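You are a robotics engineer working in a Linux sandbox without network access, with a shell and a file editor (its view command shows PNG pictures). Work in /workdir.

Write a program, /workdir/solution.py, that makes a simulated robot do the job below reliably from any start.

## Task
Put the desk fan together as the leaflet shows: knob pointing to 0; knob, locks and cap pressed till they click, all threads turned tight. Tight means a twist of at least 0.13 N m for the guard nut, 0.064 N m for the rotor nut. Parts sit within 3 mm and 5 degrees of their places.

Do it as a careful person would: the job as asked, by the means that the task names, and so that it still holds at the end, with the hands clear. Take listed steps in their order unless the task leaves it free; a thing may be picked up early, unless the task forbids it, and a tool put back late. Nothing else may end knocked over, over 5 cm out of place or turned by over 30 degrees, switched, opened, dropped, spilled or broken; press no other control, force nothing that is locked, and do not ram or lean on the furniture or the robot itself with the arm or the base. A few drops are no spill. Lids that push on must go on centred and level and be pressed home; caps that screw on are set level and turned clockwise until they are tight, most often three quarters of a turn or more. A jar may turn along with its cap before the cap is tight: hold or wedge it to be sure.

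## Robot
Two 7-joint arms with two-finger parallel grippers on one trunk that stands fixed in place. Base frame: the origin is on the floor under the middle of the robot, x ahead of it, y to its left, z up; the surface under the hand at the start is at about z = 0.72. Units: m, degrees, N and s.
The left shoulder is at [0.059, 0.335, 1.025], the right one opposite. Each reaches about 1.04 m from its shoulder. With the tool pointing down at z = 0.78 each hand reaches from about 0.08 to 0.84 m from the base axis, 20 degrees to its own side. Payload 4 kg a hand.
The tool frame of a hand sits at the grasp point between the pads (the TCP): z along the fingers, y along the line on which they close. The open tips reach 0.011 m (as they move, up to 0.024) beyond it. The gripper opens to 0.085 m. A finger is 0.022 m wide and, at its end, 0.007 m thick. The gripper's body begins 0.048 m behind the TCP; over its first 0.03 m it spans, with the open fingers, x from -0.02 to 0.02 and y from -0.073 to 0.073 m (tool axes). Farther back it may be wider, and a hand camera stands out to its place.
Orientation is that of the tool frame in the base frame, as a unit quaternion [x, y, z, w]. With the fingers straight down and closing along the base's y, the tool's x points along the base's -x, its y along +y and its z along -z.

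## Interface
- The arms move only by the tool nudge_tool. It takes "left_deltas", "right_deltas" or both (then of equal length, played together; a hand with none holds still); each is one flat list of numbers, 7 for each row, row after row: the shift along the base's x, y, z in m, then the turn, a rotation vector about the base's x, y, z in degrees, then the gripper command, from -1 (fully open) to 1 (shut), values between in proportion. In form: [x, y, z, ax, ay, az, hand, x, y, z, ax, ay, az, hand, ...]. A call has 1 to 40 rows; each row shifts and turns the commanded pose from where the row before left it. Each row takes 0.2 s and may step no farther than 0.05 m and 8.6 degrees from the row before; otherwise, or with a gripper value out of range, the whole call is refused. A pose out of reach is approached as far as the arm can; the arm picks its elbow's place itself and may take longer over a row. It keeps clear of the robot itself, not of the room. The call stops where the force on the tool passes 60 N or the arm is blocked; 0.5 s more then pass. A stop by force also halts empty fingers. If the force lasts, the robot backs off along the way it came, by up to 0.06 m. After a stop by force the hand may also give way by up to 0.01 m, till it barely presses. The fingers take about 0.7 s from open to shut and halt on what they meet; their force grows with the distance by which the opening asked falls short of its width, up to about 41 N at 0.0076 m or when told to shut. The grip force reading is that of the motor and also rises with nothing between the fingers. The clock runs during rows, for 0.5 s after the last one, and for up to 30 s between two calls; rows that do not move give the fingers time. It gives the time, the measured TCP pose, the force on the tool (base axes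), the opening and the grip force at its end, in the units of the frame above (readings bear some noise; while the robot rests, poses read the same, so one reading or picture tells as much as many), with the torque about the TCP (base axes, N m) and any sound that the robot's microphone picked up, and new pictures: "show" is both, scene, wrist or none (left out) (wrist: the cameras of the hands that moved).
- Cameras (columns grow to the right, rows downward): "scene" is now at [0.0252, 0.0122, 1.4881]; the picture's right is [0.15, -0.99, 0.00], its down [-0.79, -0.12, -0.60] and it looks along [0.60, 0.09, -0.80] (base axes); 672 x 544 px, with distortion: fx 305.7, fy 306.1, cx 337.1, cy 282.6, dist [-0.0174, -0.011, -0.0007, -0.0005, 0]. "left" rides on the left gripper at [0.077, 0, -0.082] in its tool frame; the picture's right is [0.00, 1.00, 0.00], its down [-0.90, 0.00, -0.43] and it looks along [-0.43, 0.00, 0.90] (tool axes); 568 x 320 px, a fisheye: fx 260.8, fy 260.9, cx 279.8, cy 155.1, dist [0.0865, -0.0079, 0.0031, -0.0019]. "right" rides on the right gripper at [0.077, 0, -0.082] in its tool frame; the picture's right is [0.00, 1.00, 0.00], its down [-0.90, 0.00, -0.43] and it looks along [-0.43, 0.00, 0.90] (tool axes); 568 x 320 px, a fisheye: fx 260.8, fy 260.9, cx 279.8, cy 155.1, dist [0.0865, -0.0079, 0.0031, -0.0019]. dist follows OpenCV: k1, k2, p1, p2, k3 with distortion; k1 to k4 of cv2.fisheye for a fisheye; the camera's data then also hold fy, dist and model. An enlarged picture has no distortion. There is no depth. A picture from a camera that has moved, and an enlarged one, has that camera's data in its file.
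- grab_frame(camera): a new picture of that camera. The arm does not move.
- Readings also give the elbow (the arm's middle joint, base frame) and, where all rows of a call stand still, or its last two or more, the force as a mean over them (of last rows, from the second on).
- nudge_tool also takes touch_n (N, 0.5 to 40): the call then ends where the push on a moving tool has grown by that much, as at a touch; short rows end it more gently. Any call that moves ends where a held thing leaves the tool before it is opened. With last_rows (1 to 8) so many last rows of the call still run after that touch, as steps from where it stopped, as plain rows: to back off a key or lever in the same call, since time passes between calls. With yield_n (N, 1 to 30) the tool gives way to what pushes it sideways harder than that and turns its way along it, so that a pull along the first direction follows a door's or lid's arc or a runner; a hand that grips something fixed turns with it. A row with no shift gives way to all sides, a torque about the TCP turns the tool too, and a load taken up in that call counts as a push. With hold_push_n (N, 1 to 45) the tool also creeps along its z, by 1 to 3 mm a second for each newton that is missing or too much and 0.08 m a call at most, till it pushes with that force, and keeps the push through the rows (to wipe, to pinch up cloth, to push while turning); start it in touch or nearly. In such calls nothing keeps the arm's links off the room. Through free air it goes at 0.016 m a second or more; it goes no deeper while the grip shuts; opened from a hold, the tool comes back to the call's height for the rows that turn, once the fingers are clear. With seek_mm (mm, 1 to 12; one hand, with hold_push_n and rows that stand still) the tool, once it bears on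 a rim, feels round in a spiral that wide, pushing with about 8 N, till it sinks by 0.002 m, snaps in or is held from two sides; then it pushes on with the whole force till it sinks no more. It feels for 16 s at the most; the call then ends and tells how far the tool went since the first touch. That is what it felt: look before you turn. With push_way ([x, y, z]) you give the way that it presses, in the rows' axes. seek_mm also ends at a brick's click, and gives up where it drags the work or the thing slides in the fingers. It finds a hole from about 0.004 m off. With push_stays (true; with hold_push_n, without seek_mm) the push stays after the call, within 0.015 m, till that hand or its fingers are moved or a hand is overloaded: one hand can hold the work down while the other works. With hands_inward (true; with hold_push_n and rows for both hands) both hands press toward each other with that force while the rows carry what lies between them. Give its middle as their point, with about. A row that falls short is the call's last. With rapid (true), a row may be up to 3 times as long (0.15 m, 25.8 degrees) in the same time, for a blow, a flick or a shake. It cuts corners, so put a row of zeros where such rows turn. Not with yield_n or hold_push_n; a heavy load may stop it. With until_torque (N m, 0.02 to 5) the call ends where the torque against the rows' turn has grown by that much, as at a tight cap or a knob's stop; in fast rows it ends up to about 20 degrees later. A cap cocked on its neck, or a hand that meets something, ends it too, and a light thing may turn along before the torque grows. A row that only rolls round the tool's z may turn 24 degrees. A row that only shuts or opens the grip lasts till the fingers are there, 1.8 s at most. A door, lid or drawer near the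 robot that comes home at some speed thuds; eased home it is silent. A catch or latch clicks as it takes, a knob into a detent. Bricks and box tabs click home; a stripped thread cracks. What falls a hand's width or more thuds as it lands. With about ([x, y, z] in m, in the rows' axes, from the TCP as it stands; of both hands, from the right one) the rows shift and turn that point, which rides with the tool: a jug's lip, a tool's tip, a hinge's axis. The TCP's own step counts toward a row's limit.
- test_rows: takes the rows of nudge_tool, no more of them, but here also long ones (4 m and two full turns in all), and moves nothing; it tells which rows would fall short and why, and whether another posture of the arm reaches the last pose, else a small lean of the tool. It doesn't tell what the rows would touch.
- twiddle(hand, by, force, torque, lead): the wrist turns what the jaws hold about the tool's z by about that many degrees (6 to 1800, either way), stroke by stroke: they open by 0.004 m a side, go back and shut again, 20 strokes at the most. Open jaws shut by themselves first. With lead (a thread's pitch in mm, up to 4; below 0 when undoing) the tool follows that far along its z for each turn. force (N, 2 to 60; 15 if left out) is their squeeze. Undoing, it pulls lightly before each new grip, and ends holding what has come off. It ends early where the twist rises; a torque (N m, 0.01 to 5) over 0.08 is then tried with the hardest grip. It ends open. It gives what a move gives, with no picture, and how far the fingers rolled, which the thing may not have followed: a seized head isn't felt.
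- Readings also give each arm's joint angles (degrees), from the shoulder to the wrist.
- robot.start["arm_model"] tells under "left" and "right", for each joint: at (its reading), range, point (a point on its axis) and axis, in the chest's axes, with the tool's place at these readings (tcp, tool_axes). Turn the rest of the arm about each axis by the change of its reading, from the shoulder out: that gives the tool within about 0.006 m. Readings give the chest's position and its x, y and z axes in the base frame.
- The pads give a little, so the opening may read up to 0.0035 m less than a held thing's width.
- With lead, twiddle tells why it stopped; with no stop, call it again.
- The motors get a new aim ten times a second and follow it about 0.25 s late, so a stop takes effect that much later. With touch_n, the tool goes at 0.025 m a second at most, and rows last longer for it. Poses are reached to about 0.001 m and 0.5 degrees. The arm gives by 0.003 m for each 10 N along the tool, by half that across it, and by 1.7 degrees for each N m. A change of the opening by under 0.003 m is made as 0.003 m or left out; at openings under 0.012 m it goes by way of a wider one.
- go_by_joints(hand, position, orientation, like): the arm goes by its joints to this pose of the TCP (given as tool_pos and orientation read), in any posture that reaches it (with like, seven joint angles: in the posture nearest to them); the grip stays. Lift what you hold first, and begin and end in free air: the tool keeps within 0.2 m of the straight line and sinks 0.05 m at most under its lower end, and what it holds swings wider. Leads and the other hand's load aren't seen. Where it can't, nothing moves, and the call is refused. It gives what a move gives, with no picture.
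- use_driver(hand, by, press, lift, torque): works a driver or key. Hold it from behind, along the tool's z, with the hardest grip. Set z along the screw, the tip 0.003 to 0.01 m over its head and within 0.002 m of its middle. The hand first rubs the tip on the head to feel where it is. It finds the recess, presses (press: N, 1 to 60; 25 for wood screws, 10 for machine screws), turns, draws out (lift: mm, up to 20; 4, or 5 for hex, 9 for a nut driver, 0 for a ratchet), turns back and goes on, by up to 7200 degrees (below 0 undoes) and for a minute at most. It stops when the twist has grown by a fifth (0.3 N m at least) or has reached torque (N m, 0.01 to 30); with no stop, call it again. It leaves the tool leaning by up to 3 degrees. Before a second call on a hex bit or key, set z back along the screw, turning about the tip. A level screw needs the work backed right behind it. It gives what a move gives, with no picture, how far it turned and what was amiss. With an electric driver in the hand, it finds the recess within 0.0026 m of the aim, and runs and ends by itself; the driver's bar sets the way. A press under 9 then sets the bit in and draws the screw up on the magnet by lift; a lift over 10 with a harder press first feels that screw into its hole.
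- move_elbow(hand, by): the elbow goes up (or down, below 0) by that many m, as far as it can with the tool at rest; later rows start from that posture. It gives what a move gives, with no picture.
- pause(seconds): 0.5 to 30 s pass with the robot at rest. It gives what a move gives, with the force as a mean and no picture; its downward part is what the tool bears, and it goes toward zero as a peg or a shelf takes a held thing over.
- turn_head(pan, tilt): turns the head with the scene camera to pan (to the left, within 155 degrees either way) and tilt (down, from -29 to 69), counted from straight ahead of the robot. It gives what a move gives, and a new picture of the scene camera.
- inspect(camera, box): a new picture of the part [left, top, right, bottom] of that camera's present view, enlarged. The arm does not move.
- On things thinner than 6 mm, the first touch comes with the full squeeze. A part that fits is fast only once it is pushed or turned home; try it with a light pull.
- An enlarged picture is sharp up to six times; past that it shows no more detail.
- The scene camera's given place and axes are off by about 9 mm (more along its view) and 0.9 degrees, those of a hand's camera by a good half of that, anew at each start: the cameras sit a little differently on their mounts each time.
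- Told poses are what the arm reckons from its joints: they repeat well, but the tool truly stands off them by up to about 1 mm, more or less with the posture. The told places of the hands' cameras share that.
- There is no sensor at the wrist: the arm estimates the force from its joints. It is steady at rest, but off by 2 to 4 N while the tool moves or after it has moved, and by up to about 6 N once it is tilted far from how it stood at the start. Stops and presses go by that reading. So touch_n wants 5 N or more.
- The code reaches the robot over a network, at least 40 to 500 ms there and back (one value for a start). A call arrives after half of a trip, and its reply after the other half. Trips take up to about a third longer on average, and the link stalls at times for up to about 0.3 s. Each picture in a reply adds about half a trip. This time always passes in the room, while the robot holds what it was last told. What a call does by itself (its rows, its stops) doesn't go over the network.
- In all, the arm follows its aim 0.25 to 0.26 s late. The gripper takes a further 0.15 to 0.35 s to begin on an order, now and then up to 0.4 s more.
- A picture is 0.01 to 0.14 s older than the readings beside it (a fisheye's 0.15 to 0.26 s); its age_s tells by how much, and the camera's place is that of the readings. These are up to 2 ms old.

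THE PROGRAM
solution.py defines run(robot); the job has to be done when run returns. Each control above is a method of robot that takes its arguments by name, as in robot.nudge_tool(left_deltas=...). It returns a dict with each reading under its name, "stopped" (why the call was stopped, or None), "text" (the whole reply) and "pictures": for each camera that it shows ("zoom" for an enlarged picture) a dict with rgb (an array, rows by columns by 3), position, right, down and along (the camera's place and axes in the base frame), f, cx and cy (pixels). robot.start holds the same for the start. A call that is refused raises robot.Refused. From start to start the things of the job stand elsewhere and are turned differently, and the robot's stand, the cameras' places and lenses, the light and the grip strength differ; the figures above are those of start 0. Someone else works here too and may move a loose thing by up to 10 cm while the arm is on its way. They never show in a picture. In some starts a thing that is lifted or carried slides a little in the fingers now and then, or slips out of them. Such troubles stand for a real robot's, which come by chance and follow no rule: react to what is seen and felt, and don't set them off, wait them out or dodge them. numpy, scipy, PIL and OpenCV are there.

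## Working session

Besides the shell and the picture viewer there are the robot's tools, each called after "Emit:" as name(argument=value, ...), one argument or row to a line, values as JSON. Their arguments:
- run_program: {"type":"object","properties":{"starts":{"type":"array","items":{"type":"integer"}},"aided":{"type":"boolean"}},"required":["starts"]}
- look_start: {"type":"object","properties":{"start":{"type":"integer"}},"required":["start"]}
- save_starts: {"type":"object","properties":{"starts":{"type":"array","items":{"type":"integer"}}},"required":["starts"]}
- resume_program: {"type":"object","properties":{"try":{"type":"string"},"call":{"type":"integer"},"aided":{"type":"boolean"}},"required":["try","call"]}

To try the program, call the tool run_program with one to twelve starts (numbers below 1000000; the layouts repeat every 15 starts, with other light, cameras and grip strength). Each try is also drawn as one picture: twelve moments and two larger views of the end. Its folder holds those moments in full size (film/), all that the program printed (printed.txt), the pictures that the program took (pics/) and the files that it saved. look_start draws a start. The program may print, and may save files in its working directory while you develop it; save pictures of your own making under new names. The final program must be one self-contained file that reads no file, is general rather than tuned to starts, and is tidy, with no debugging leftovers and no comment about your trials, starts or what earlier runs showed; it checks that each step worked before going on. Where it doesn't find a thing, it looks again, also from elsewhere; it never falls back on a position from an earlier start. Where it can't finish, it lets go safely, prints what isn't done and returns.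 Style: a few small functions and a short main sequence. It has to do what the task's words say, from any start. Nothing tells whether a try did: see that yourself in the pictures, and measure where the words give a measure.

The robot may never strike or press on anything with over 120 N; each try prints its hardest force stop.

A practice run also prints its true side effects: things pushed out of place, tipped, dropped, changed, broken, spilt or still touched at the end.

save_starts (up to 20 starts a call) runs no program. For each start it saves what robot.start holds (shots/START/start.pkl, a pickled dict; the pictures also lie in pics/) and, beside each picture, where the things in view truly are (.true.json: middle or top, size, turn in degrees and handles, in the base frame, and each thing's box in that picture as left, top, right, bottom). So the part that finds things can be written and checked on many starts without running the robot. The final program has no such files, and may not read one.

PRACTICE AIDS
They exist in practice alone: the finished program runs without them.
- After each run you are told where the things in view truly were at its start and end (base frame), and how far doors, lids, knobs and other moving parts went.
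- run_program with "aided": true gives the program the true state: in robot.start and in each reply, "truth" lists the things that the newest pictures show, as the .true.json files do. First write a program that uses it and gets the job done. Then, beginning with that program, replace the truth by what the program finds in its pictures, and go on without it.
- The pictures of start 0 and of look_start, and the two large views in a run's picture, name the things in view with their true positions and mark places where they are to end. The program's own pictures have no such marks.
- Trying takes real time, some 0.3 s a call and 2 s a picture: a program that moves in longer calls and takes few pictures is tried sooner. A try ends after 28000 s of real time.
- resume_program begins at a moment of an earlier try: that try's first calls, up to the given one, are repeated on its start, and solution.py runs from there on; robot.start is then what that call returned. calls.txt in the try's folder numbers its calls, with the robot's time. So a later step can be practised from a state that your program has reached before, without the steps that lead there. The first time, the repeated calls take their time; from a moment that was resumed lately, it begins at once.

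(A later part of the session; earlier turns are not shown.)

```bash
cd /workdir/dev; ls -la; wc -l p*.py; cat b.sh; cat harness.py
```

```text
total 288
drwxr-xr-x 2 agent agent  4096 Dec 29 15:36 .
drwxr-xr-x 8 agent agent  4096 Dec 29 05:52 ..
-rwxr-xr-x 1 agent agent   209 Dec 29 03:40 b.sh
-rw-r--r-- 1 agent agent   176 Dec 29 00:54 calL0.npy
-rw-r--r-- 1 agent agent   176 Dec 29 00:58 calL1.npy
-rw-r--r-- 1 agent agent   176 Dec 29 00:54 calR0.npy
-rw-r--r-- 1 agent agent   176 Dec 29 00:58 calR1.npy
-rw-r--r-- 1 agent agent   614 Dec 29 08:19 crop.py
-rw-r--r-- 1 agent agent   574 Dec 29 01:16 dbg.py
-rw-r--r-- 1 agent agent  1624 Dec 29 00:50 e1.py
-rw-r--r-- 1 agent agent   889 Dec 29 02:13 e10.py
-rw-r--r-- 1 agent agent   749 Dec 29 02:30 e11.py
-rw-r--r-- 1 agent agent  1848 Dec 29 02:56 e12.py
-rw-r--r-- 1 agent agent  2193 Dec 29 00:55 e2.py
-rw-r--r-- 1 agent agent   889 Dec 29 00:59 e3.py
-rw-r--r-- 1 agent agent   671 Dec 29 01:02 e4.py
-rw-r--r-- 1 agent agent   842 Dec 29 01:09 e5.py
-rw-r--r-- 1 agent agent   981 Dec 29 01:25 e6.py
-rw-r--r-- 1 agent agent  1968 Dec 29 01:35 e7.py
-rw-r--r-- 1 agent agent   116 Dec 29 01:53 e8.py
-rw-r--r-- 1 agent agent  1514 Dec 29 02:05 e9.py
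-rw-r--r-- 1 agent agent  1339 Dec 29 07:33 e_drop.py
-rw-r--r-- 1 agent agent  5674 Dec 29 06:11 e_flip.py
-rw-r--r-- 1 agent agent   577 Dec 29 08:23 e_flip2.py
-rw-r--r-- 1 agent agent   921 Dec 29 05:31 e_lean.py
-rw-r--r-- 1 agent agent   244 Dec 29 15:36 e_one.py
-rw-r--r-- 1 agent agent   926 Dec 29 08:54 e_roll.py
-rw-r--r-- 1 agent agent   800 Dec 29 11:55 e_tq.py
-rw-r--r-- 1 agent agent  2586 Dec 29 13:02 e_way.py
-rw-r--r-- 1 agent agent   135 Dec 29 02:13 ed.py
-rwxr-xr-x 1 agent agent   387 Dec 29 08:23 fl.sh
-rw-r--r-- 1 agent agent  1636 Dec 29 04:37 glare.py
-rw-r--r-- 1 agent agent  6227 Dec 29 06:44 harness.py
-rw-r--r-- 1 agent agent   338 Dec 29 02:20 lay.py
-rw-r--r-- 1 agent agent  3282 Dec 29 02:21 ld.py
-rwxr-xr-x 1 agent agent   346 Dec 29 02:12 lg.sh
-rw-r--r-- 1 agent agent  4410 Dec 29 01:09 lib0.py
-rwxr-xr-x 1 agent agent    44 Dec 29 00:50 mk.sh
-rw-r--r-- 1 agent agent   474 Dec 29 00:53 mont.py
-rw-r--r-- 1 agent agent  4290 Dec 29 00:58 off.py
-rw-r--r-- 1 agent agent  2243 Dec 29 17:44 p0_head.py
-rw-r--r-- 1 agent agent 10138 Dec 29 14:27 p1_models.py
-rw-r--r-- 1 agent agent  7712 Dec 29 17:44 p2_vision.py
-rw-r--r-- 1 agent agent  4497 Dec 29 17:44 p2b_search.py
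-rw-r--r-- 1 agent agent  9450 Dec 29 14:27 p3_arm.py
-rw-r--r-- 1 agent agent  2398 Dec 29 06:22 p4_calib.py
-rw-r--r-- 1 agent agent  9352 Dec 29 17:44 p5_bench.py
-rw-r--r-- 1 agent agent 14697 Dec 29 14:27 p6_handle.py
-rw-r--r-- 1 agent agent 12095 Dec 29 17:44 p6b_fallen.py
-rw-r--r-- 1 agent agent  4820 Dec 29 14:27 p7_main.py
-rwxr-xr-x 1 agent agent   276 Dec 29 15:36 q.sh
-rw-r--r-- 1 agent agent   541 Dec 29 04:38 sc.py
-rwxr-xr-x 1 agent agent   374 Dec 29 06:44 sm.sh
-rwxr-xr-x 1 agent agent   258 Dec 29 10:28 tu.sh
   91 p0_head.py
  182 p1_models.py
  149 p2_vision.py
   80 p2b_search.py
  197 p3_arm.py
   44 p4_calib.py
  186 p5_bench.py
  293 p6_handle.py
  233 p6b_fallen.py
  117 p7_main.py
 1572 total
#!/bin/bash
cd /workdir/dev; cat p[0-9]*.py harness.py "$@" > /workdir/solution.py; cd /tmp; python3 -m pyflakes /workdir/solution.py 2>/dev/null | head; python3 -c "exec(open('/workdir/solution.py').read())"


# ================================================================ development only
import pickle, os, sys, time
np.set_printoptions(precision=4, suppress=True, linewidth=200)
LOGF = open('log.txt', 'w')
def log(*a):
    print(*a, file=LOGF); LOGF.flush()
def pstr(T):
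    return f"({T[0,3]*1000:.1f},{T[1,3]*1000:.1f},{T[2,3]*1000:.1f}) yaw {yaw_of(T):.1f} tilt ({np.degrees(T[0,2]):.1f},{np.degrees(T[1,2]):.1f})"
class Spy:
    def __init__(s, robot, n=0):
        s.r, s.n, s.start, s.Refused, s.truth = robot, n, robot.start, robot.Refused, robot.start.get('truth')
        s.t = robot.start.get('t', 0)
    def __getattr__(s, name):
        f = getattr(s.r, name)
        def call(**k):
            s.n += 1
            r = f(**k)
            s.t = r.get('t', s.t)
            if r.get('truth') is not None and r.get('pictures'): s.truth = r['truth']
            if name not in ('inspect', 'grab_frame'):
                side = k.get('hand') or ('left' if 'left_deltas' in k else 'right')
                opts = {a: b for a, b in k.items() if not a.endswith('deltas')}
                extra = [l for l in r['text'].split('\n') if not l.startswith(('left_', 'right_', 't:', 'chest', 'head')) and 'joints allow' not in l and 'stops so far' not in l]
                if side + '_tool_pos' in r:
                    R = Rotation.from_quat(r[side + '_orientation']).as_matrix()
                    log(f"  #{s.n} {s.t:.0f}s {name[:5]} {side[0]} {opts or ''} p={np.round(np.array(r[side+'_tool_pos'])*1000,1).tolist()} h={wrap(bearing(R[:,1])+90):.1f} F={r[side+'_force']} T={r[side+'_wrist_torque']} w={r[side+'_grip_width']*1000:.1f} g={r[side+'_grasp_force']} q={np.round(r[side+'_joint angles']).astype(int).tolist()}".replace(', ', ','), *[e[:300] for e in extra])
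                else: log(f"  #{s.n} {name}", r['text'][:400])
            return r
        return call
def truth(robot, name):
    robot.grab_frame(camera='scene')
    return [t for t in robot.truth if t['name'] == name]
def truth_pose(t):
    T = pose([*t['centre'][:2], t['foot_top_z'][0]], t['yaw'])
    return T @ pose((0, .04, 0)) if t['name'] == 'desk fan base' else T
def keep(view, name, **more):
    cv2.imwrite(name + '.png', view.rgb[..., ::-1])
    hand = None
    hand = None
    pickle.dump(dict(told=view.told, camera=view.camera, f=view.focal, centre=view.centre, hand=hand, **more), open(name + '.pkl', 'wb'))
def overlay(view, shape, where, name=None, text='', im=None, colour=(0, 0, 255)):
    if im is None: im = np.ascontiguousarray(view.rgb[..., ::-1]).copy()
    pts, _, _ = visible_edges(view, shape, where)
    for u in view.project(pts):
        cv2.circle(im, (int(round(u[0]*8)), int(round(u[1]*8))), 8, colour, -1, cv2.LINE_AA, 3)
    cv2.putText(im, text, (4, im.shape[0]-8), 0, 0.45, (0, 255, 0), 1)
    if name: cv2.imwrite(name, im)
    return im
SEQ = [0]
_fit, _search = fit, search
QUIET = [0]
def fit(views, shape, guess, spread, about=None, starts=120):
    f = _fit(views, shape, guess, spread, about, starts)
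    if not QUIET[0] and starts == 120 and SPY:
        SEQ[0] += 1
        n = f'f{SPY[0].n:04d}_{SEQ[0]%100:02d}_{shape.name.replace(" ", "")}'
        d = inv(guess) @ f.pose
        log(f'fit {n} {f.score:.2f} {pstr(f.pose)} moved {np.round((f.pose-guess)[:3,3]*1000,1).tolist()} {yaw_of(d):.1f}')
        cv2.imwrite(n + '.jpg', overlay(views[-1], shape, f.pose, text=f'{f.score:.2f}'))
    return f
SPY = []
PLANS = {}
_view = Arm.view
def _v(s, point, radius, held=False):
    v = _view(s, point, radius, held)
    if SPY:
        h = (s.tool, s.width)
        pickle.dump(dict(told=v.told, camera=v.camera, f=v.focal, centre=v.centre, hand=h), open(f'v{SPY[0].n:04d}.pkl', 'wb')); cv2.imwrite(f'v{SPY[0].n:04d}.png', v.rgb[..., ::-1])
    return v
Arm.view = _v
SHAPES = {k: v for k, v in list(globals().items()) if isinstance(v, Shape)}
SHAPES.update({'D' + d.name: d for d in FALLEN.values()})
def save_state(b, tag):
    nm = lambda sh: [k for k, v in SHAPES.items() if v is sh][0]
    d = {k: v for k, v in b.__dict__.items() if k not in ('robot', 'arms', 'loose', 'mounted')}
    d['loose'] = [(nm(t.shape), t.pose) for t in b.loose]; d['mounted'] = [(nm(s), T) for s, T in b.mounted]
    d['arms'] = [{k: v for k, v in a.__dict__.items() if k not in ('robot', 'reply', 'load')} for a in b.arms]; d['n'] = b.robot.n
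    pickle.dump(d, open(f'state_{tag}.pkl', 'wb')); log(f'=== {tag} call {b.robot.n} t={b.robot.t:.0f}')
def load_state(robot, fn):
    d = pickle.load(open(fn, 'rb')); b = Bench.__new__(Bench); spy = Spy(robot, d.pop('n')); SPY.append(spy)
    arms = []
    for x in d['arms']:
        a = Arm.__new__(Arm); a.__dict__.update(x); a.robot = spy; a.load = a.spill = None; a.note(robot.start); arms.append(a)
    b.doubts = []; b.misses = []; b.__dict__.update(d); SPY[:] = [spy]; b.robot, b.arms = spy, arms
    b.loose = [Thing(SHAPES[k], T) for k, T in d['loose']]; b.mounted = [(SHAPES[k], T) for k, T in d['mounted']]
    return b
def tr(b, arm, shape, where):
    v = arm.look(shape, where) if arm else None
    if b.robot.truth: log('TRUE', *[(t['name'][-9:], t['centre'][:2], t['foot_top_z'][0], t['yaw'], t.get('tilt')) for t in b.robot.truth if t['name'] == 'desk fan base' or t['name'] == TNAMES[shape.name] and np.linalg.norm(t['centre'][:2] - where[:2, 3]) < 0.05])
    return v
TNAMES={'base':'desk fan base','rear guard':'rear fan guard','front guard':'front fan guard','rotor':'fan rotor','guard nut':'guard nut','rotor nut':'rotor nut','knob':'speed knob','lock':'guard lock','cap':'centre cap'}
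def resume(robot):
    """the saved state whose hand poses are those of robot.start"""
    import glob
    best = None
    for fn in sorted(glob.glob('/workdir/runs/*/state_*.pkl')):
        d = pickle.load(open(fn, 'rb'))
        e = sum(abs(a['tool'][:3, 3] - robot.start[a['side'] + '_tool_pos']).sum() for a in d['arms'])
        tag = os.path.basename(fn)[6:-4]
        ts = [float(l.split('t=')[1]) for l in open(os.path.dirname(fn) + '/log.txt') if l.startswith(f'=== {tag} ')]
        e += abs(ts[-1] - robot.start['t']) / 1000 if ts else 1
        if best is None or e <= best[0]: best = e, fn
    log('resumed', best)
    return load_state(robot, best[1])
```

```bash
cd /workdir/dev; cat p0_head.py p1_models.py p2_vision.py
```

```text
"""Puts the desk fan together, in the order of its leaflet.

Every part is known by the shape of its edges. The hand cameras, first calibrated on the fan's
base, find a part before it is gripped, measure it in the fingers and check it once it is placed.
Lengths are in metres and angles in degrees; the drawings of the parts are in millimetres.
"""
from collections import namedtuple
from contextlib import suppress
from dataclasses import dataclass
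from functools import cache, partial
from itertools import product

import cv2
import numpy as np
from scipy.optimize import least_squares, linear_sum_assignment
from scipy.spatial.transform import Rotation

MM = 0.001
TABLE = 0.72
UP = np.array([0.0, 0.0, 1.0])
RNG = np.random.default_rng(0)


class Trouble(Exception):
    """An attempt that failed, and that may be repeated."""


class Lost(Exception):
    """Something without which the job cannot go on."""


# ---------------------------------------------------------------- poses

def pose(at=(0, 0, 0), yaw=0.0):
    """The upright pose at a place, as a 4 x 4 matrix."""
    return twist([*at, 0, 0, np.radians(yaw)])


def at(x, y, z, yaw=0):
    """The same, for a place in millimetres."""
    return pose(np.array([x, y, z]) * MM, yaw)


def twist(six):
    """The pose for a shift and a rotation vector."""
    out = np.eye(4)
    out[:3, :3], out[:3, 3] = Rotation.from_rotvec(six[3:]).as_matrix(), six[:3]
    return out


def moved(frame, points):
    return np.asarray(points) @ frame[:3, :3].T + frame[:3, 3]


def raised(frame, height):
    return pose(UP * height) @ frame


def inv(frame):
    return np.linalg.inv(frame)


def unit(vectors):
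    return vectors / (np.linalg.norm(vectors, axis=-1, keepdims=True) + 1e-12)


def wrap(angle, period=360):
    return (angle + period / 2) % period - period / 2


def bearing(vector):
    return np.degrees(np.arctan2(vector[1], vector[0]))


def yaw_of(frame):
    return bearing(frame[:, 1]) - 90


def tilt_of(frame):
    return np.degrees(np.arccos(np.clip(frame[2, 2], -1, 1)))


def on_table(frame):
    return pose([*frame[:2, 3], TABLE], yaw_of(frame))


def apart(a, b):
    """The level distance between two poses."""
    return np.linalg.norm(a[:2, 3] - b[:2, 3])




# ---------------------------------------------------------------- drawings of the parts

BLUE, YELLOW, RED = (-0.7, 0, 0.7), (0.7, 0, -0.7), (0.8, -0.4, -0.4)
INK, GREY = (1, 0, -0.3), (0, 0, 0)


def edge(points, outward, z, fillet=0.0, facing=1, tone=GREY):
    """Rows of: a point on a level edge, the normals of its wall and face, rounding, colour."""
    rows = np.zeros((len(points), 13))
    rows[:, :2], rows[:, 2], rows[:, 3:5] = np.multiply(points, MM), z * MM, outward
    rows[:, 8], rows[:, 9], rows[:, 10:] = facing, fillet * MM, tone
    return rows


def spokes(count, start=0.0, span=360.0):
    angles = np.radians(start + span * (np.arange(count) + 0.5) / count)
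    return np.c_[np.cos(angles), np.sin(angles)]


def circle(radius, z, count=48, hole=False, at=(0, 0), arc=(0, 360), **kind):
    out = spokes(count, *arc)
    return edge(out * radius + at, -out if hole else out, z, **kind)


def flank(radius, z, **kind):
    """Points on the upright lines that may bound a round wall, as it is seen from one side."""
    rows = circle(radius, z, 24, fillet=0.01, facing=0, **kind)
    rows[:, 3:5], rows[:, 6:8] = spokes(24, -7.5), spokes(24, 7.5)
    return rows


def box(half_x, half_y, z, count=12, corner=1.0, hole=False, at=(0, 0), **kind):
    half, along = np.array([half_x, half_y]), np.linspace(-1, 1, count)[:, None]
    out = np.repeat(spokes(4, -45).round(), count, axis=0)
    points = out * half + np.tile(along, (4, 1)) * abs(out[:, ::-1]) * (half - corner)
    return edge(points + at, -out if hole else out, z, **kind)


def outline(corners, z, parts=1, **kind):
    """The edge of a polygon whose corners go clockwise round its matter."""
    corners = np.c_[corners, z * np.ones(len(corners))]
    sides = np.roll(corners, -1, axis=0) - corners
    points = np.vstack([corners + sides * (part + 0.5) / parts for part in range(parts)])
    outward = np.tile(unit(sides[:, :2])[:, ::-1] * [-1, 1], (parts, 1))
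    return edge(points[:, :2], outward, points[:, 2], **kind)


def fluted(radius, depth, lobes, z, phase, **kind):
    angles = 2 * np.pi * np.arange(8 * lobes) / (8 * lobes)
    reach = radius - depth * (1 - np.cos(lobes * (angles - np.radians(phase)))) / 2
    return outline((np.c_[np.cos(angles), np.sin(angles)] * reach[:, None])[::-1], z, **kind)


def dots(points, z):
    return np.c_[points, np.full(len(points), z)] * MM


class Shape:
    """A thing's edges, its colours, the drums that hide them, and the turn after which it repeats."""
    grain = 0.25 * MM

    def __init__(self, name, edges, marks=(), drums=((0, 0, 0),), period=0, wires=()):
        self.name, self.edges, self.marks = name, np.vstack(edges), marks
        self.drums, self.period, self.wires, self.part = drums, period, wires, self
        self.radius = np.linalg.norm(self.edges[:, :2], axis=1).max()
        self.height = self.edges[:, 2].max()
        self.middle = (self.edges[:, :3].min(0) + self.edges[:, :3].max(0)) / 2
        self.size = np.linalg.norm(self.edges[:, :3] - self.middle, axis=1).max()
        self.stances = [pose(yaw=yaw) for yaw in range(0, period or 1, 6 if self.radius > 0.03 else 10)]
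        self.hull = np.vstack([self.edges[:, :3]] + [dots(spokes(8 + int(radius)) * radius, z)
                                                     for radius, *ends in (*drums, *wires) for z in ends])

    def under(self, part, point):
        """This shape with a round part standing on it."""
        shown = np.linalg.norm(self.edges[:, :2] - point[:2], axis=1) > part.radius + 2 * MM
        return Shape(self.name, [self.edges[shown], part.edges + np.r_[point, np.zeros(10)]],
                     period=self.period)


class Drum(Shape):
    """The plain outline by which a small part is known however it lies.

    Its underside is the end on which a ring of some radius fits better than `plain`.
    """
    grain = 0.5 * MM

    def __init__(self, part, paint, tone, radii, height, ring, plain=0.42, more=()):
        self.underside = Shape("underside", [circle(ring, 0, 24, hole=True, facing=-1)])
        ends = [circle(radius, z, 32, fillet=0.01, facing=facing, tone=tone)
                for radius, z, facing in zip(radii, (0, height), (-1, 1))]
        flanks = [flank(np.interp(share, (0, 1), radii), share * height, tone=tone)
                  for share in np.linspace(0.1, 0.9, 12)]
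        super().__init__(part.name, [*ends, *flanks, *more],
                         [(paint, dots(spokes(8) * 0.7 * radii[1], height / 2))],
                         [(0.7 * radii[1], 0, height)], 360)
        self.part, self.plain, self.size = part, plain, 0.1
        self.flip = twist([0, 0, self.height, np.pi, 0, 0])
        on_side = twist([-self.height / 2, 0, self.radius, 0, np.pi / 2, 0])
        self.stances = [pose(), self.flip, *[pose(yaw=yaw) @ on_side for yaw in range(0, 360, 12)]]


CORNERS = spokes(4) * 107
STEM = (0, -122)
FIGURES = [
    [-8, 231, -21, 238, -30, 252, -34, 269, -34, 297, -30, 312, -20, 326, -9, 330, 8, 330, 19, 324,
     29, 311, 33, 292, 32, 267, 28, 249, 21, 238, 8, 232],
    [-2, 248, 8, 252, 12, 270, 11, 302, 8, 309, 2, 314, -9, 309, -13, 294, -12, 258, -9, 252],
    [208, 96, 208, 112, 229, 113, 229, 173, 208, 162, 207, 176, 231, 194, 252, 194, 252, 113,
     272, 112, 272, 96],
    [216, -129, 216, -110, 256, -70, 261, -58, 252, -46, 242, -49, 235, -59, 216, -56, 224, -38,
     240, -30, 259, -30, 271, -34, 282, -50, 281, -69, 274, -80, 243, -112, 284, -114, 284, -129]]
BLADE = np.array([
    (23.8, -7.6, 7.5), (23.2, 7.4, 16.9), (31.4, 14.2, 18.1), (41.6, 26, 19.1), (53.9, 43.1, 19.9),
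    (61, 44.7, 18.7), (70.6, 41.3, 16.7), (78.9, 22, 12.7), (81.4, 8.7, 10), (81.7, -6.5, 7),
    (73.6, -17.3, 4.9), (66, -21.4, 4), (58.6, -20.9, 4), (47.4, -17.6, 4.4)])

DIGITS = Shape("digits", [outline(np.reshape(figure, (-1, 2)) / 10 + STEM, 28.2, 2, tone=INK)
                          for figure in FIGURES], drums=[(41, 28, 100)], period=360)
SHAFT = Shape("shaft", [circle(11.5, 115, 32), circle(7, 122.3, 24), box(3.7, 3.7, 147.2, 5, 1),
                        circle(2.4, 156, 12)], drums=[(7, 115, 122), (4, 122, 147), (2.8, 147, 156)])
MOTOR = Shape("motor", [circle(40.9, 100, 64, fillet=2.2), box(15.8, 15.8, 104.4, 10, 2),
                        SHAFT.edges[::2]], drums=[(41, 28, 100), (12, 100, 114), *SHAFT.drums])
BASE = Shape(
    "base", [box(74.8, 109.8, 28, 24, 32, at=(0, -40), fillet=4, tone=BLUE),
             box(74.8, 109.8, 0, 24, 32, at=(0, -40), fillet=3, facing=-1, tone=BLUE),
             MOTOR.edges, DIGITS.edges[::2]],
    [("blue", dots(spokes(12) * (62, 90) + (0, -40), 28)), ("pale", dots(spokes(8) * 30, 100))],
    MOTOR.drums, 360)
STAND = Shape("stand", [box(63, 25, 28), box(63, 15, 88)], drums=MOTOR.drums)
TRAY = Shape("tray", [box(119.5, 194.5, 12, 81, 12), box(117, 192, 12, 80, 12, hole=True)])
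REAR_GUARD = Shape(
    "rear guard", [circle(97, 44, 96), circle(92, 44, 96, hole=True), circle(97, 32, facing=-1),
                   circle(35.8, 4.6), box(16.2, 16.2, 4.6, 12, 2, hole=True),
                   *[circle(8.9, 43.5, 16, at=at, arc=(bearing(at) - 90, 180)) for at in CORNERS],
                   *[circle(1.8, 58, 6, at=at) for at in CORNERS]],
    [("pale", dots(spokes(12) * 94.5, 44))], period=90, wires=[(92, 20), (85, 9), (72, 4), (54, 3)])
FRONT_GUARD = Shape(
    "front guard", [circle(96.8, 9.2, 96, tone=BLUE, fillet=0.01),
                    circle(96.8, 0, 96, tone=BLUE, facing=-1),
                    circle(25.9, 42.2, fillet=1.5), circle(12, 49, 32),
                    *[circle(3.1, 5.2, 10, at=at, hole=True) for at in CORNERS],
                    *[circle(9.3, 5.2, 20, at=at, arc=(bearing(at) - 110, 220), tone=BLUE, fillet=0.01)
                      for at in CORNERS]],
    [("pale", dots(spokes(6) * 16, 42))], [(26, 28, 42), (13, 42, 48.5)], 90,
    [(92, 15), (85, 24), (70, 29), (55, 30), (40, 30)])
ROTOR = Shape(
    "rotor", [circle(20.9, 26.2, 64, fillet=1), box(4.2, 4.2, 26.2, 8, hole=True),
              *[outline(moved(pose(yaw=yaw), BLADE)[:, :2], BLADE[:, 2], 3, tone=BLUE)
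                for yaw in range(0, 360, 90)]],
    [("blue", dots(np.r_[spokes(4) * 14, spokes(4, -35) * 55], 15))], [(21, 0, 25)], 90)
GUARD_NUT = Shape(
    "guard nut", [fluted(23.4, 2.3, 12, 14, 15), circle(13.35, 14, hole=True),
                  circle(23.9, 1.3, facing=-1, tone=BLUE)],
    [("blue", dots(spokes(8) * 17.5, 14))], period=30)
ROTOR_NUT = Shape("rotor nut", [fluted(13.1, 1.8, 8, 15.6, 22.5), circle(14, 0.5, facing=-1)],
                  [("pale", dots(spokes(8) * 7, 16))], period=45)
KNOB = Shape(
    "knob", [fluted(14, 0.6, 18, 16, 10, fillet=1.5)[::2], circle(14.1, 0, facing=-1),
             box(1.2, 4.95, 16.5, 10, 0.4, at=(0, 6.9), tone=RED)],
    [("red", dots([(0, 4), (0, 7), (0, 10)], 16.5)), ("pale", dots(spokes(5, 135, 270) * 8, 16))],
    period=360)
LOCK = Shape("lock", [circle(7.4, 14.6, 32), circle(7.8, 14, 24, fillet=0.01, tone=YELLOW),
                      circle(7.8, 0, facing=-1, tone=YELLOW)], [("yellow", dots(spokes(4) * 4, 15))])
CAP = Shape("cap", [circle(20.1, 12.8, 32), circle(20.6, 12, 24, fillet=0.01, tone=BLUE),
                    circle(20.6, 0, facing=-1, tone=BLUE)],
            [("blue", dots(np.r_[spokes(4) * 15, spokes(4) * 5], 13))])
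PIN = Shape(
    "pin", [circle(1.8, 8.8, 12), circle(3, 3, 24, tone=YELLOW),
            circle(9.3, 0, 32, arc=(-65, 220), tone=BLUE, fillet=0.01),
            circle(9.3, -3, 32, arc=(-65, 220), tone=BLUE, facing=-1),
            circle(96.8, 4, 24, at=-CORNERS[0], arc=(22, 46), tone=BLUE, fillet=0.01),
            circle(96.8, -5.2, 24, at=-CORNERS[0], arc=(22, 46), tone=BLUE, facing=-1)],
    drums=[(2, 0, 8)])
FALLEN = {drum.part: drum for drum in (
    Drum(KNOB, "bright", GREY, (14.1, 13.7), 15.7, 3.1),
    Drum(ROTOR_NUT, "bright", GREY, (13.8, 12.3), 15.6, 3),
    Drum(GUARD_NUT, "blue", GREY, (23.8, 22.5), 14, 23.8, 0.75,
         [circle(13.35, 14, 24, hole=True), circle(13.35, 0, 24, hole=True, facing=-1)]),
    Drum(LOCK, "yellow", YELLOW, (7.8, 7.7), 14.5, 3.2),
    Drum(CAP, "blue", BLUE, (20.9, 20.5), 12.3, 13))}
# ---------------------------------------------------------------- seeing

class View:
    """An undistorted picture with the pose of its camera, corrected for the way it is mounted."""

    def __init__(self, picture, mount=np.zeros(6), blocked=None):
        self.told = camera_pose(picture)
        self.camera = self.told @ twist(mount)
        self.focal, self.centre = picture["f"], np.array([picture["cx"], picture["cy"]])
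        self.rgb, self.blocked = picture["rgb"], blocked
        self.light = cv2.GaussianBlur(self.rgb.astype(np.float32), (0, 0), 0.8) + 25
        self.paints = paints(self)
        self.unglared = max(np.mean(self.rgb.min(2) < 244), 0.6)

    def project(self, points):
        local = moved(inv(self.camera), points)
        return local[..., :2] / np.maximum(local[..., 2:], MM) * self.focal + self.centre

    def shows(self, points):
        pixels = self.project(points)
        inside = ((pixels > 3) & (pixels < np.array(self.light.shape[1::-1]) - 4)).all(axis=-1)
        return inside & ~self.blocked(points) if self.blocked else inside

    def blank(self, points):
        """Takes the colours off a thing that is known, so that nothing else is found there."""
        border = cv2.convexHull(self.project(points).clip(-9999, 9999).astype(np.int32))
        for paint in self.paints.values():
            cv2.fillConvexPoly(paint, border, 0)


def camera_pose(picture):
    out = pose(picture["position"])
    axes = np.array([picture["right"], picture["down"], picture["along"]]).T
    out[:3, :3] = Rotation.from_matrix(axes).as_matrix()
    return out


def sample(image, pixels):
    return cv2.remap(image, pixels.astype(np.float32), None, cv2.INTER_LINEAR,
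                     borderMode=cv2.BORDER_REPLICATE)


def hidden(points, eye, drums):
    """Which points lie behind one of the upright drums (radius, bottom, top)."""
    out = np.zeros(len(points), bool)
    ray = eye - points
    nearest = -(points[:, :2] * ray[:, :2]).sum(1) / ((ray[:, :2] ** 2).sum(1) + 1e-12)
    for radius, bottom, top in np.multiply(drums, MM):
        ends = (np.array([[bottom], [top]]) - points[:, 2]) / (ray[:, 2] + 1e-12)
        first, last = np.maximum(ends.min(0), 0), ends.max(0)
        closest = points[:, :2] + ray[:, :2] * np.clip(nearest, first, last)[:, None]
        out |= (last > first) & (np.linalg.norm(closest, axis=1) < radius - 0.5 * MM)
    return out


def visible_edges(view, shape, where, anywhere=False):
    """The edge points of a shape that the view should show, their directions and colours."""
    eye = moved(inv(where), view.camera[:3, 3])
    points, wall, face, fillet, tones = np.split(shape.edges, [3, 6, 9, 10], axis=1)
    along, ray = np.cross(wall, face), eye - points
    face_on = (ray * face).sum(1) > 0
    sides = ((ray * wall).sum(1) > 0).astype(int) + face_on
    tones = np.where(face_on[:, None], tones, -tones)
    bulge = unit(np.cross(along, ray))
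    bulge *= np.sign((bulge * (wall + face)).sum(1, keepdims=True))
    keep = ((sides == 1) | (sides == 2) & (fillet[:, 0] == 0)) & ~hidden(points, eye, shape.drums)
    points = moved(where, points + fillet * (bulge - wall - face))
    keep &= anywhere or view.shows(points)
    return points[keep], along[keep] @ where[:3, :3].T, tones[keep]


def across_edges(view, points, along):
    """The directions across edges, in space and in the picture, and the pixels in a metre there."""
    normals = unit(np.cross(points - view.camera[:3, 3], along))
    ahead, across = (view.project(points + way * MM) - view.project(points)
                     for way in (along, normals))
    square = unit(ahead)[:, ::-1] * [1, -1]
    scale = (across * square).sum(1) / MM
    return normals, square * np.sign(scale)[:, None], abs(scale)


def edge_candidates(view, shape, where, span, count=6):
    """The visible edge points, their normals, and the picture's edges near: offsets, strengths."""
    points, along, tones = visible_edges(view, shape, where)
    normals, square, scale = across_edges(view, points, along)
    if not len(points):
        return points, normals, np.zeros((0, count)), np.zeros((0, count))
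    half = int(min(span * scale.max(), 200)) + 5
    grid = view.project(points)[:, None] + np.arange(-half, half + 1)[:, None] * square[:, None]
    ahead = square[:, None, ::-1] * [1, -1]
    profile = np.mean([sample(view.light, grid + s * ahead) for s in range(-2, 3)], axis=0)
    change = (profile[:, 2:] - profile[:, :-2]) / 2 / cv2.blur(profile, (13, 1))[:, 1:-1]
    tint = (cv2.blur(change, (7, 1)) * tones[:, None]).sum(2)
    fitting = np.where(tones.any(1)[:, None], np.clip(tint / 0.012, 0, 1), 1)
    slope = np.linalg.norm(change, axis=2)
    before, middle, after = slope[:, :-2], slope[:, 1:-1], slope[:, 2:]
    peaks = np.where((middle > before) & (middle >= after), middle * fitting[:, 1:-1], 0)
    fine = np.clip((before - after) / (2 * (before - 2 * middle + after) - 1e-9), -0.5, 0.5)
    best = np.argsort(-peaks, axis=1)[:, :count]
    offsets = (best - half + 2 + np.take_along_axis(fine, best, 1)) / scale[:, None]
    peaks = np.take_along_axis(peaks, best, 1) ** 2
    return points, normals, offsets, peaks / (peaks + 0.025 ** 2)


Fit = namedtuple("Fit", "pose score")


def ranked(finds):
    return sorted(finds, key=lambda find: -find.score)


def fit(views, shape, guess, spread, about=None, starts=120):
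    """The pose near a guess at which a shape's edges lie best on those of some pictures.

    spread: how far off the guess may be, in mm and degrees along the axes of the frame `about`.
    """
    about = pose(moved(guess, shape.middle)) if about is None else about
    spread = np.r_[np.multiply(spread[:3], MM), np.radians(spread[3:])]
    grain = max(np.linalg.norm(guess[:3, 3] - views[0].camera[:3, 3]) / views[0].focal, shape.grain)
    state, where = np.zeros(6), guess
    for share, count in ((1, starts), (0.25, starts // 4), (0, 1)):
        span = share * np.linalg.norm(spread * [1, 1, 0.7, *[shape.radius / 2] * 3]) * 0.7 + 2 * grain
        seen = [edge_candidates(view, shape, where, 3 * span) for view in views]
        points, normals, offsets, strengths = map(np.concatenate, zip(*seen))
        if len(points) < 10:
            return Fit(guess, 0.0)
        jacobian = np.c_[normals @ about[:3, :3],
                         np.cross(points - about[:3, 3], normals) @ about[:3, :3]] * spread
        steps = RNG.normal(size=(count, 6)) * share * (np.arange(count) > 0)[:, None]
        for slack in np.r_[np.geomspace(span / 2, grain, 7), grain, grain]:
            misses = offsets - (steps @ jacobian.T)[..., None]
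            votes = strengths / (1 + (misses / slack / 1.5) ** 2) ** 2
            weight, miss = votes.max(2), np.take_along_axis(misses, votes.argmax(2)[..., None], 2)
            pull = (weight[..., None] * jacobian).swapaxes(1, 2) / (3 * slack) ** 2
            steps += np.linalg.solve(pull @ jacobian + np.eye(6),
                                     pull @ miss - (state + steps)[..., None])[..., 0]
        best = np.argmax(weight.mean(1) - 0.004 * ((state + steps) ** 2).sum(1))
        state = state + steps[best]
        where = about @ twist(state * spread) @ inv(about) @ guess
    return Fit(where, weight.mean() / views[-1].unglared)


def refit(views, shape, guess, near, far, about=None):
    """Fits a shape near a guess, or farther from it where it fits clearly better there."""
    near, far = np.multiply([near, far], [1] * 5 + [shape.period > 0])
    seen, other = (fit(views, shape, guess, spread, about) for spread in (near, far))
    if other.score > seen.score + 0.03:
        return fit(views, shape, other.pose, near + far / 5, about)
    return seen
```

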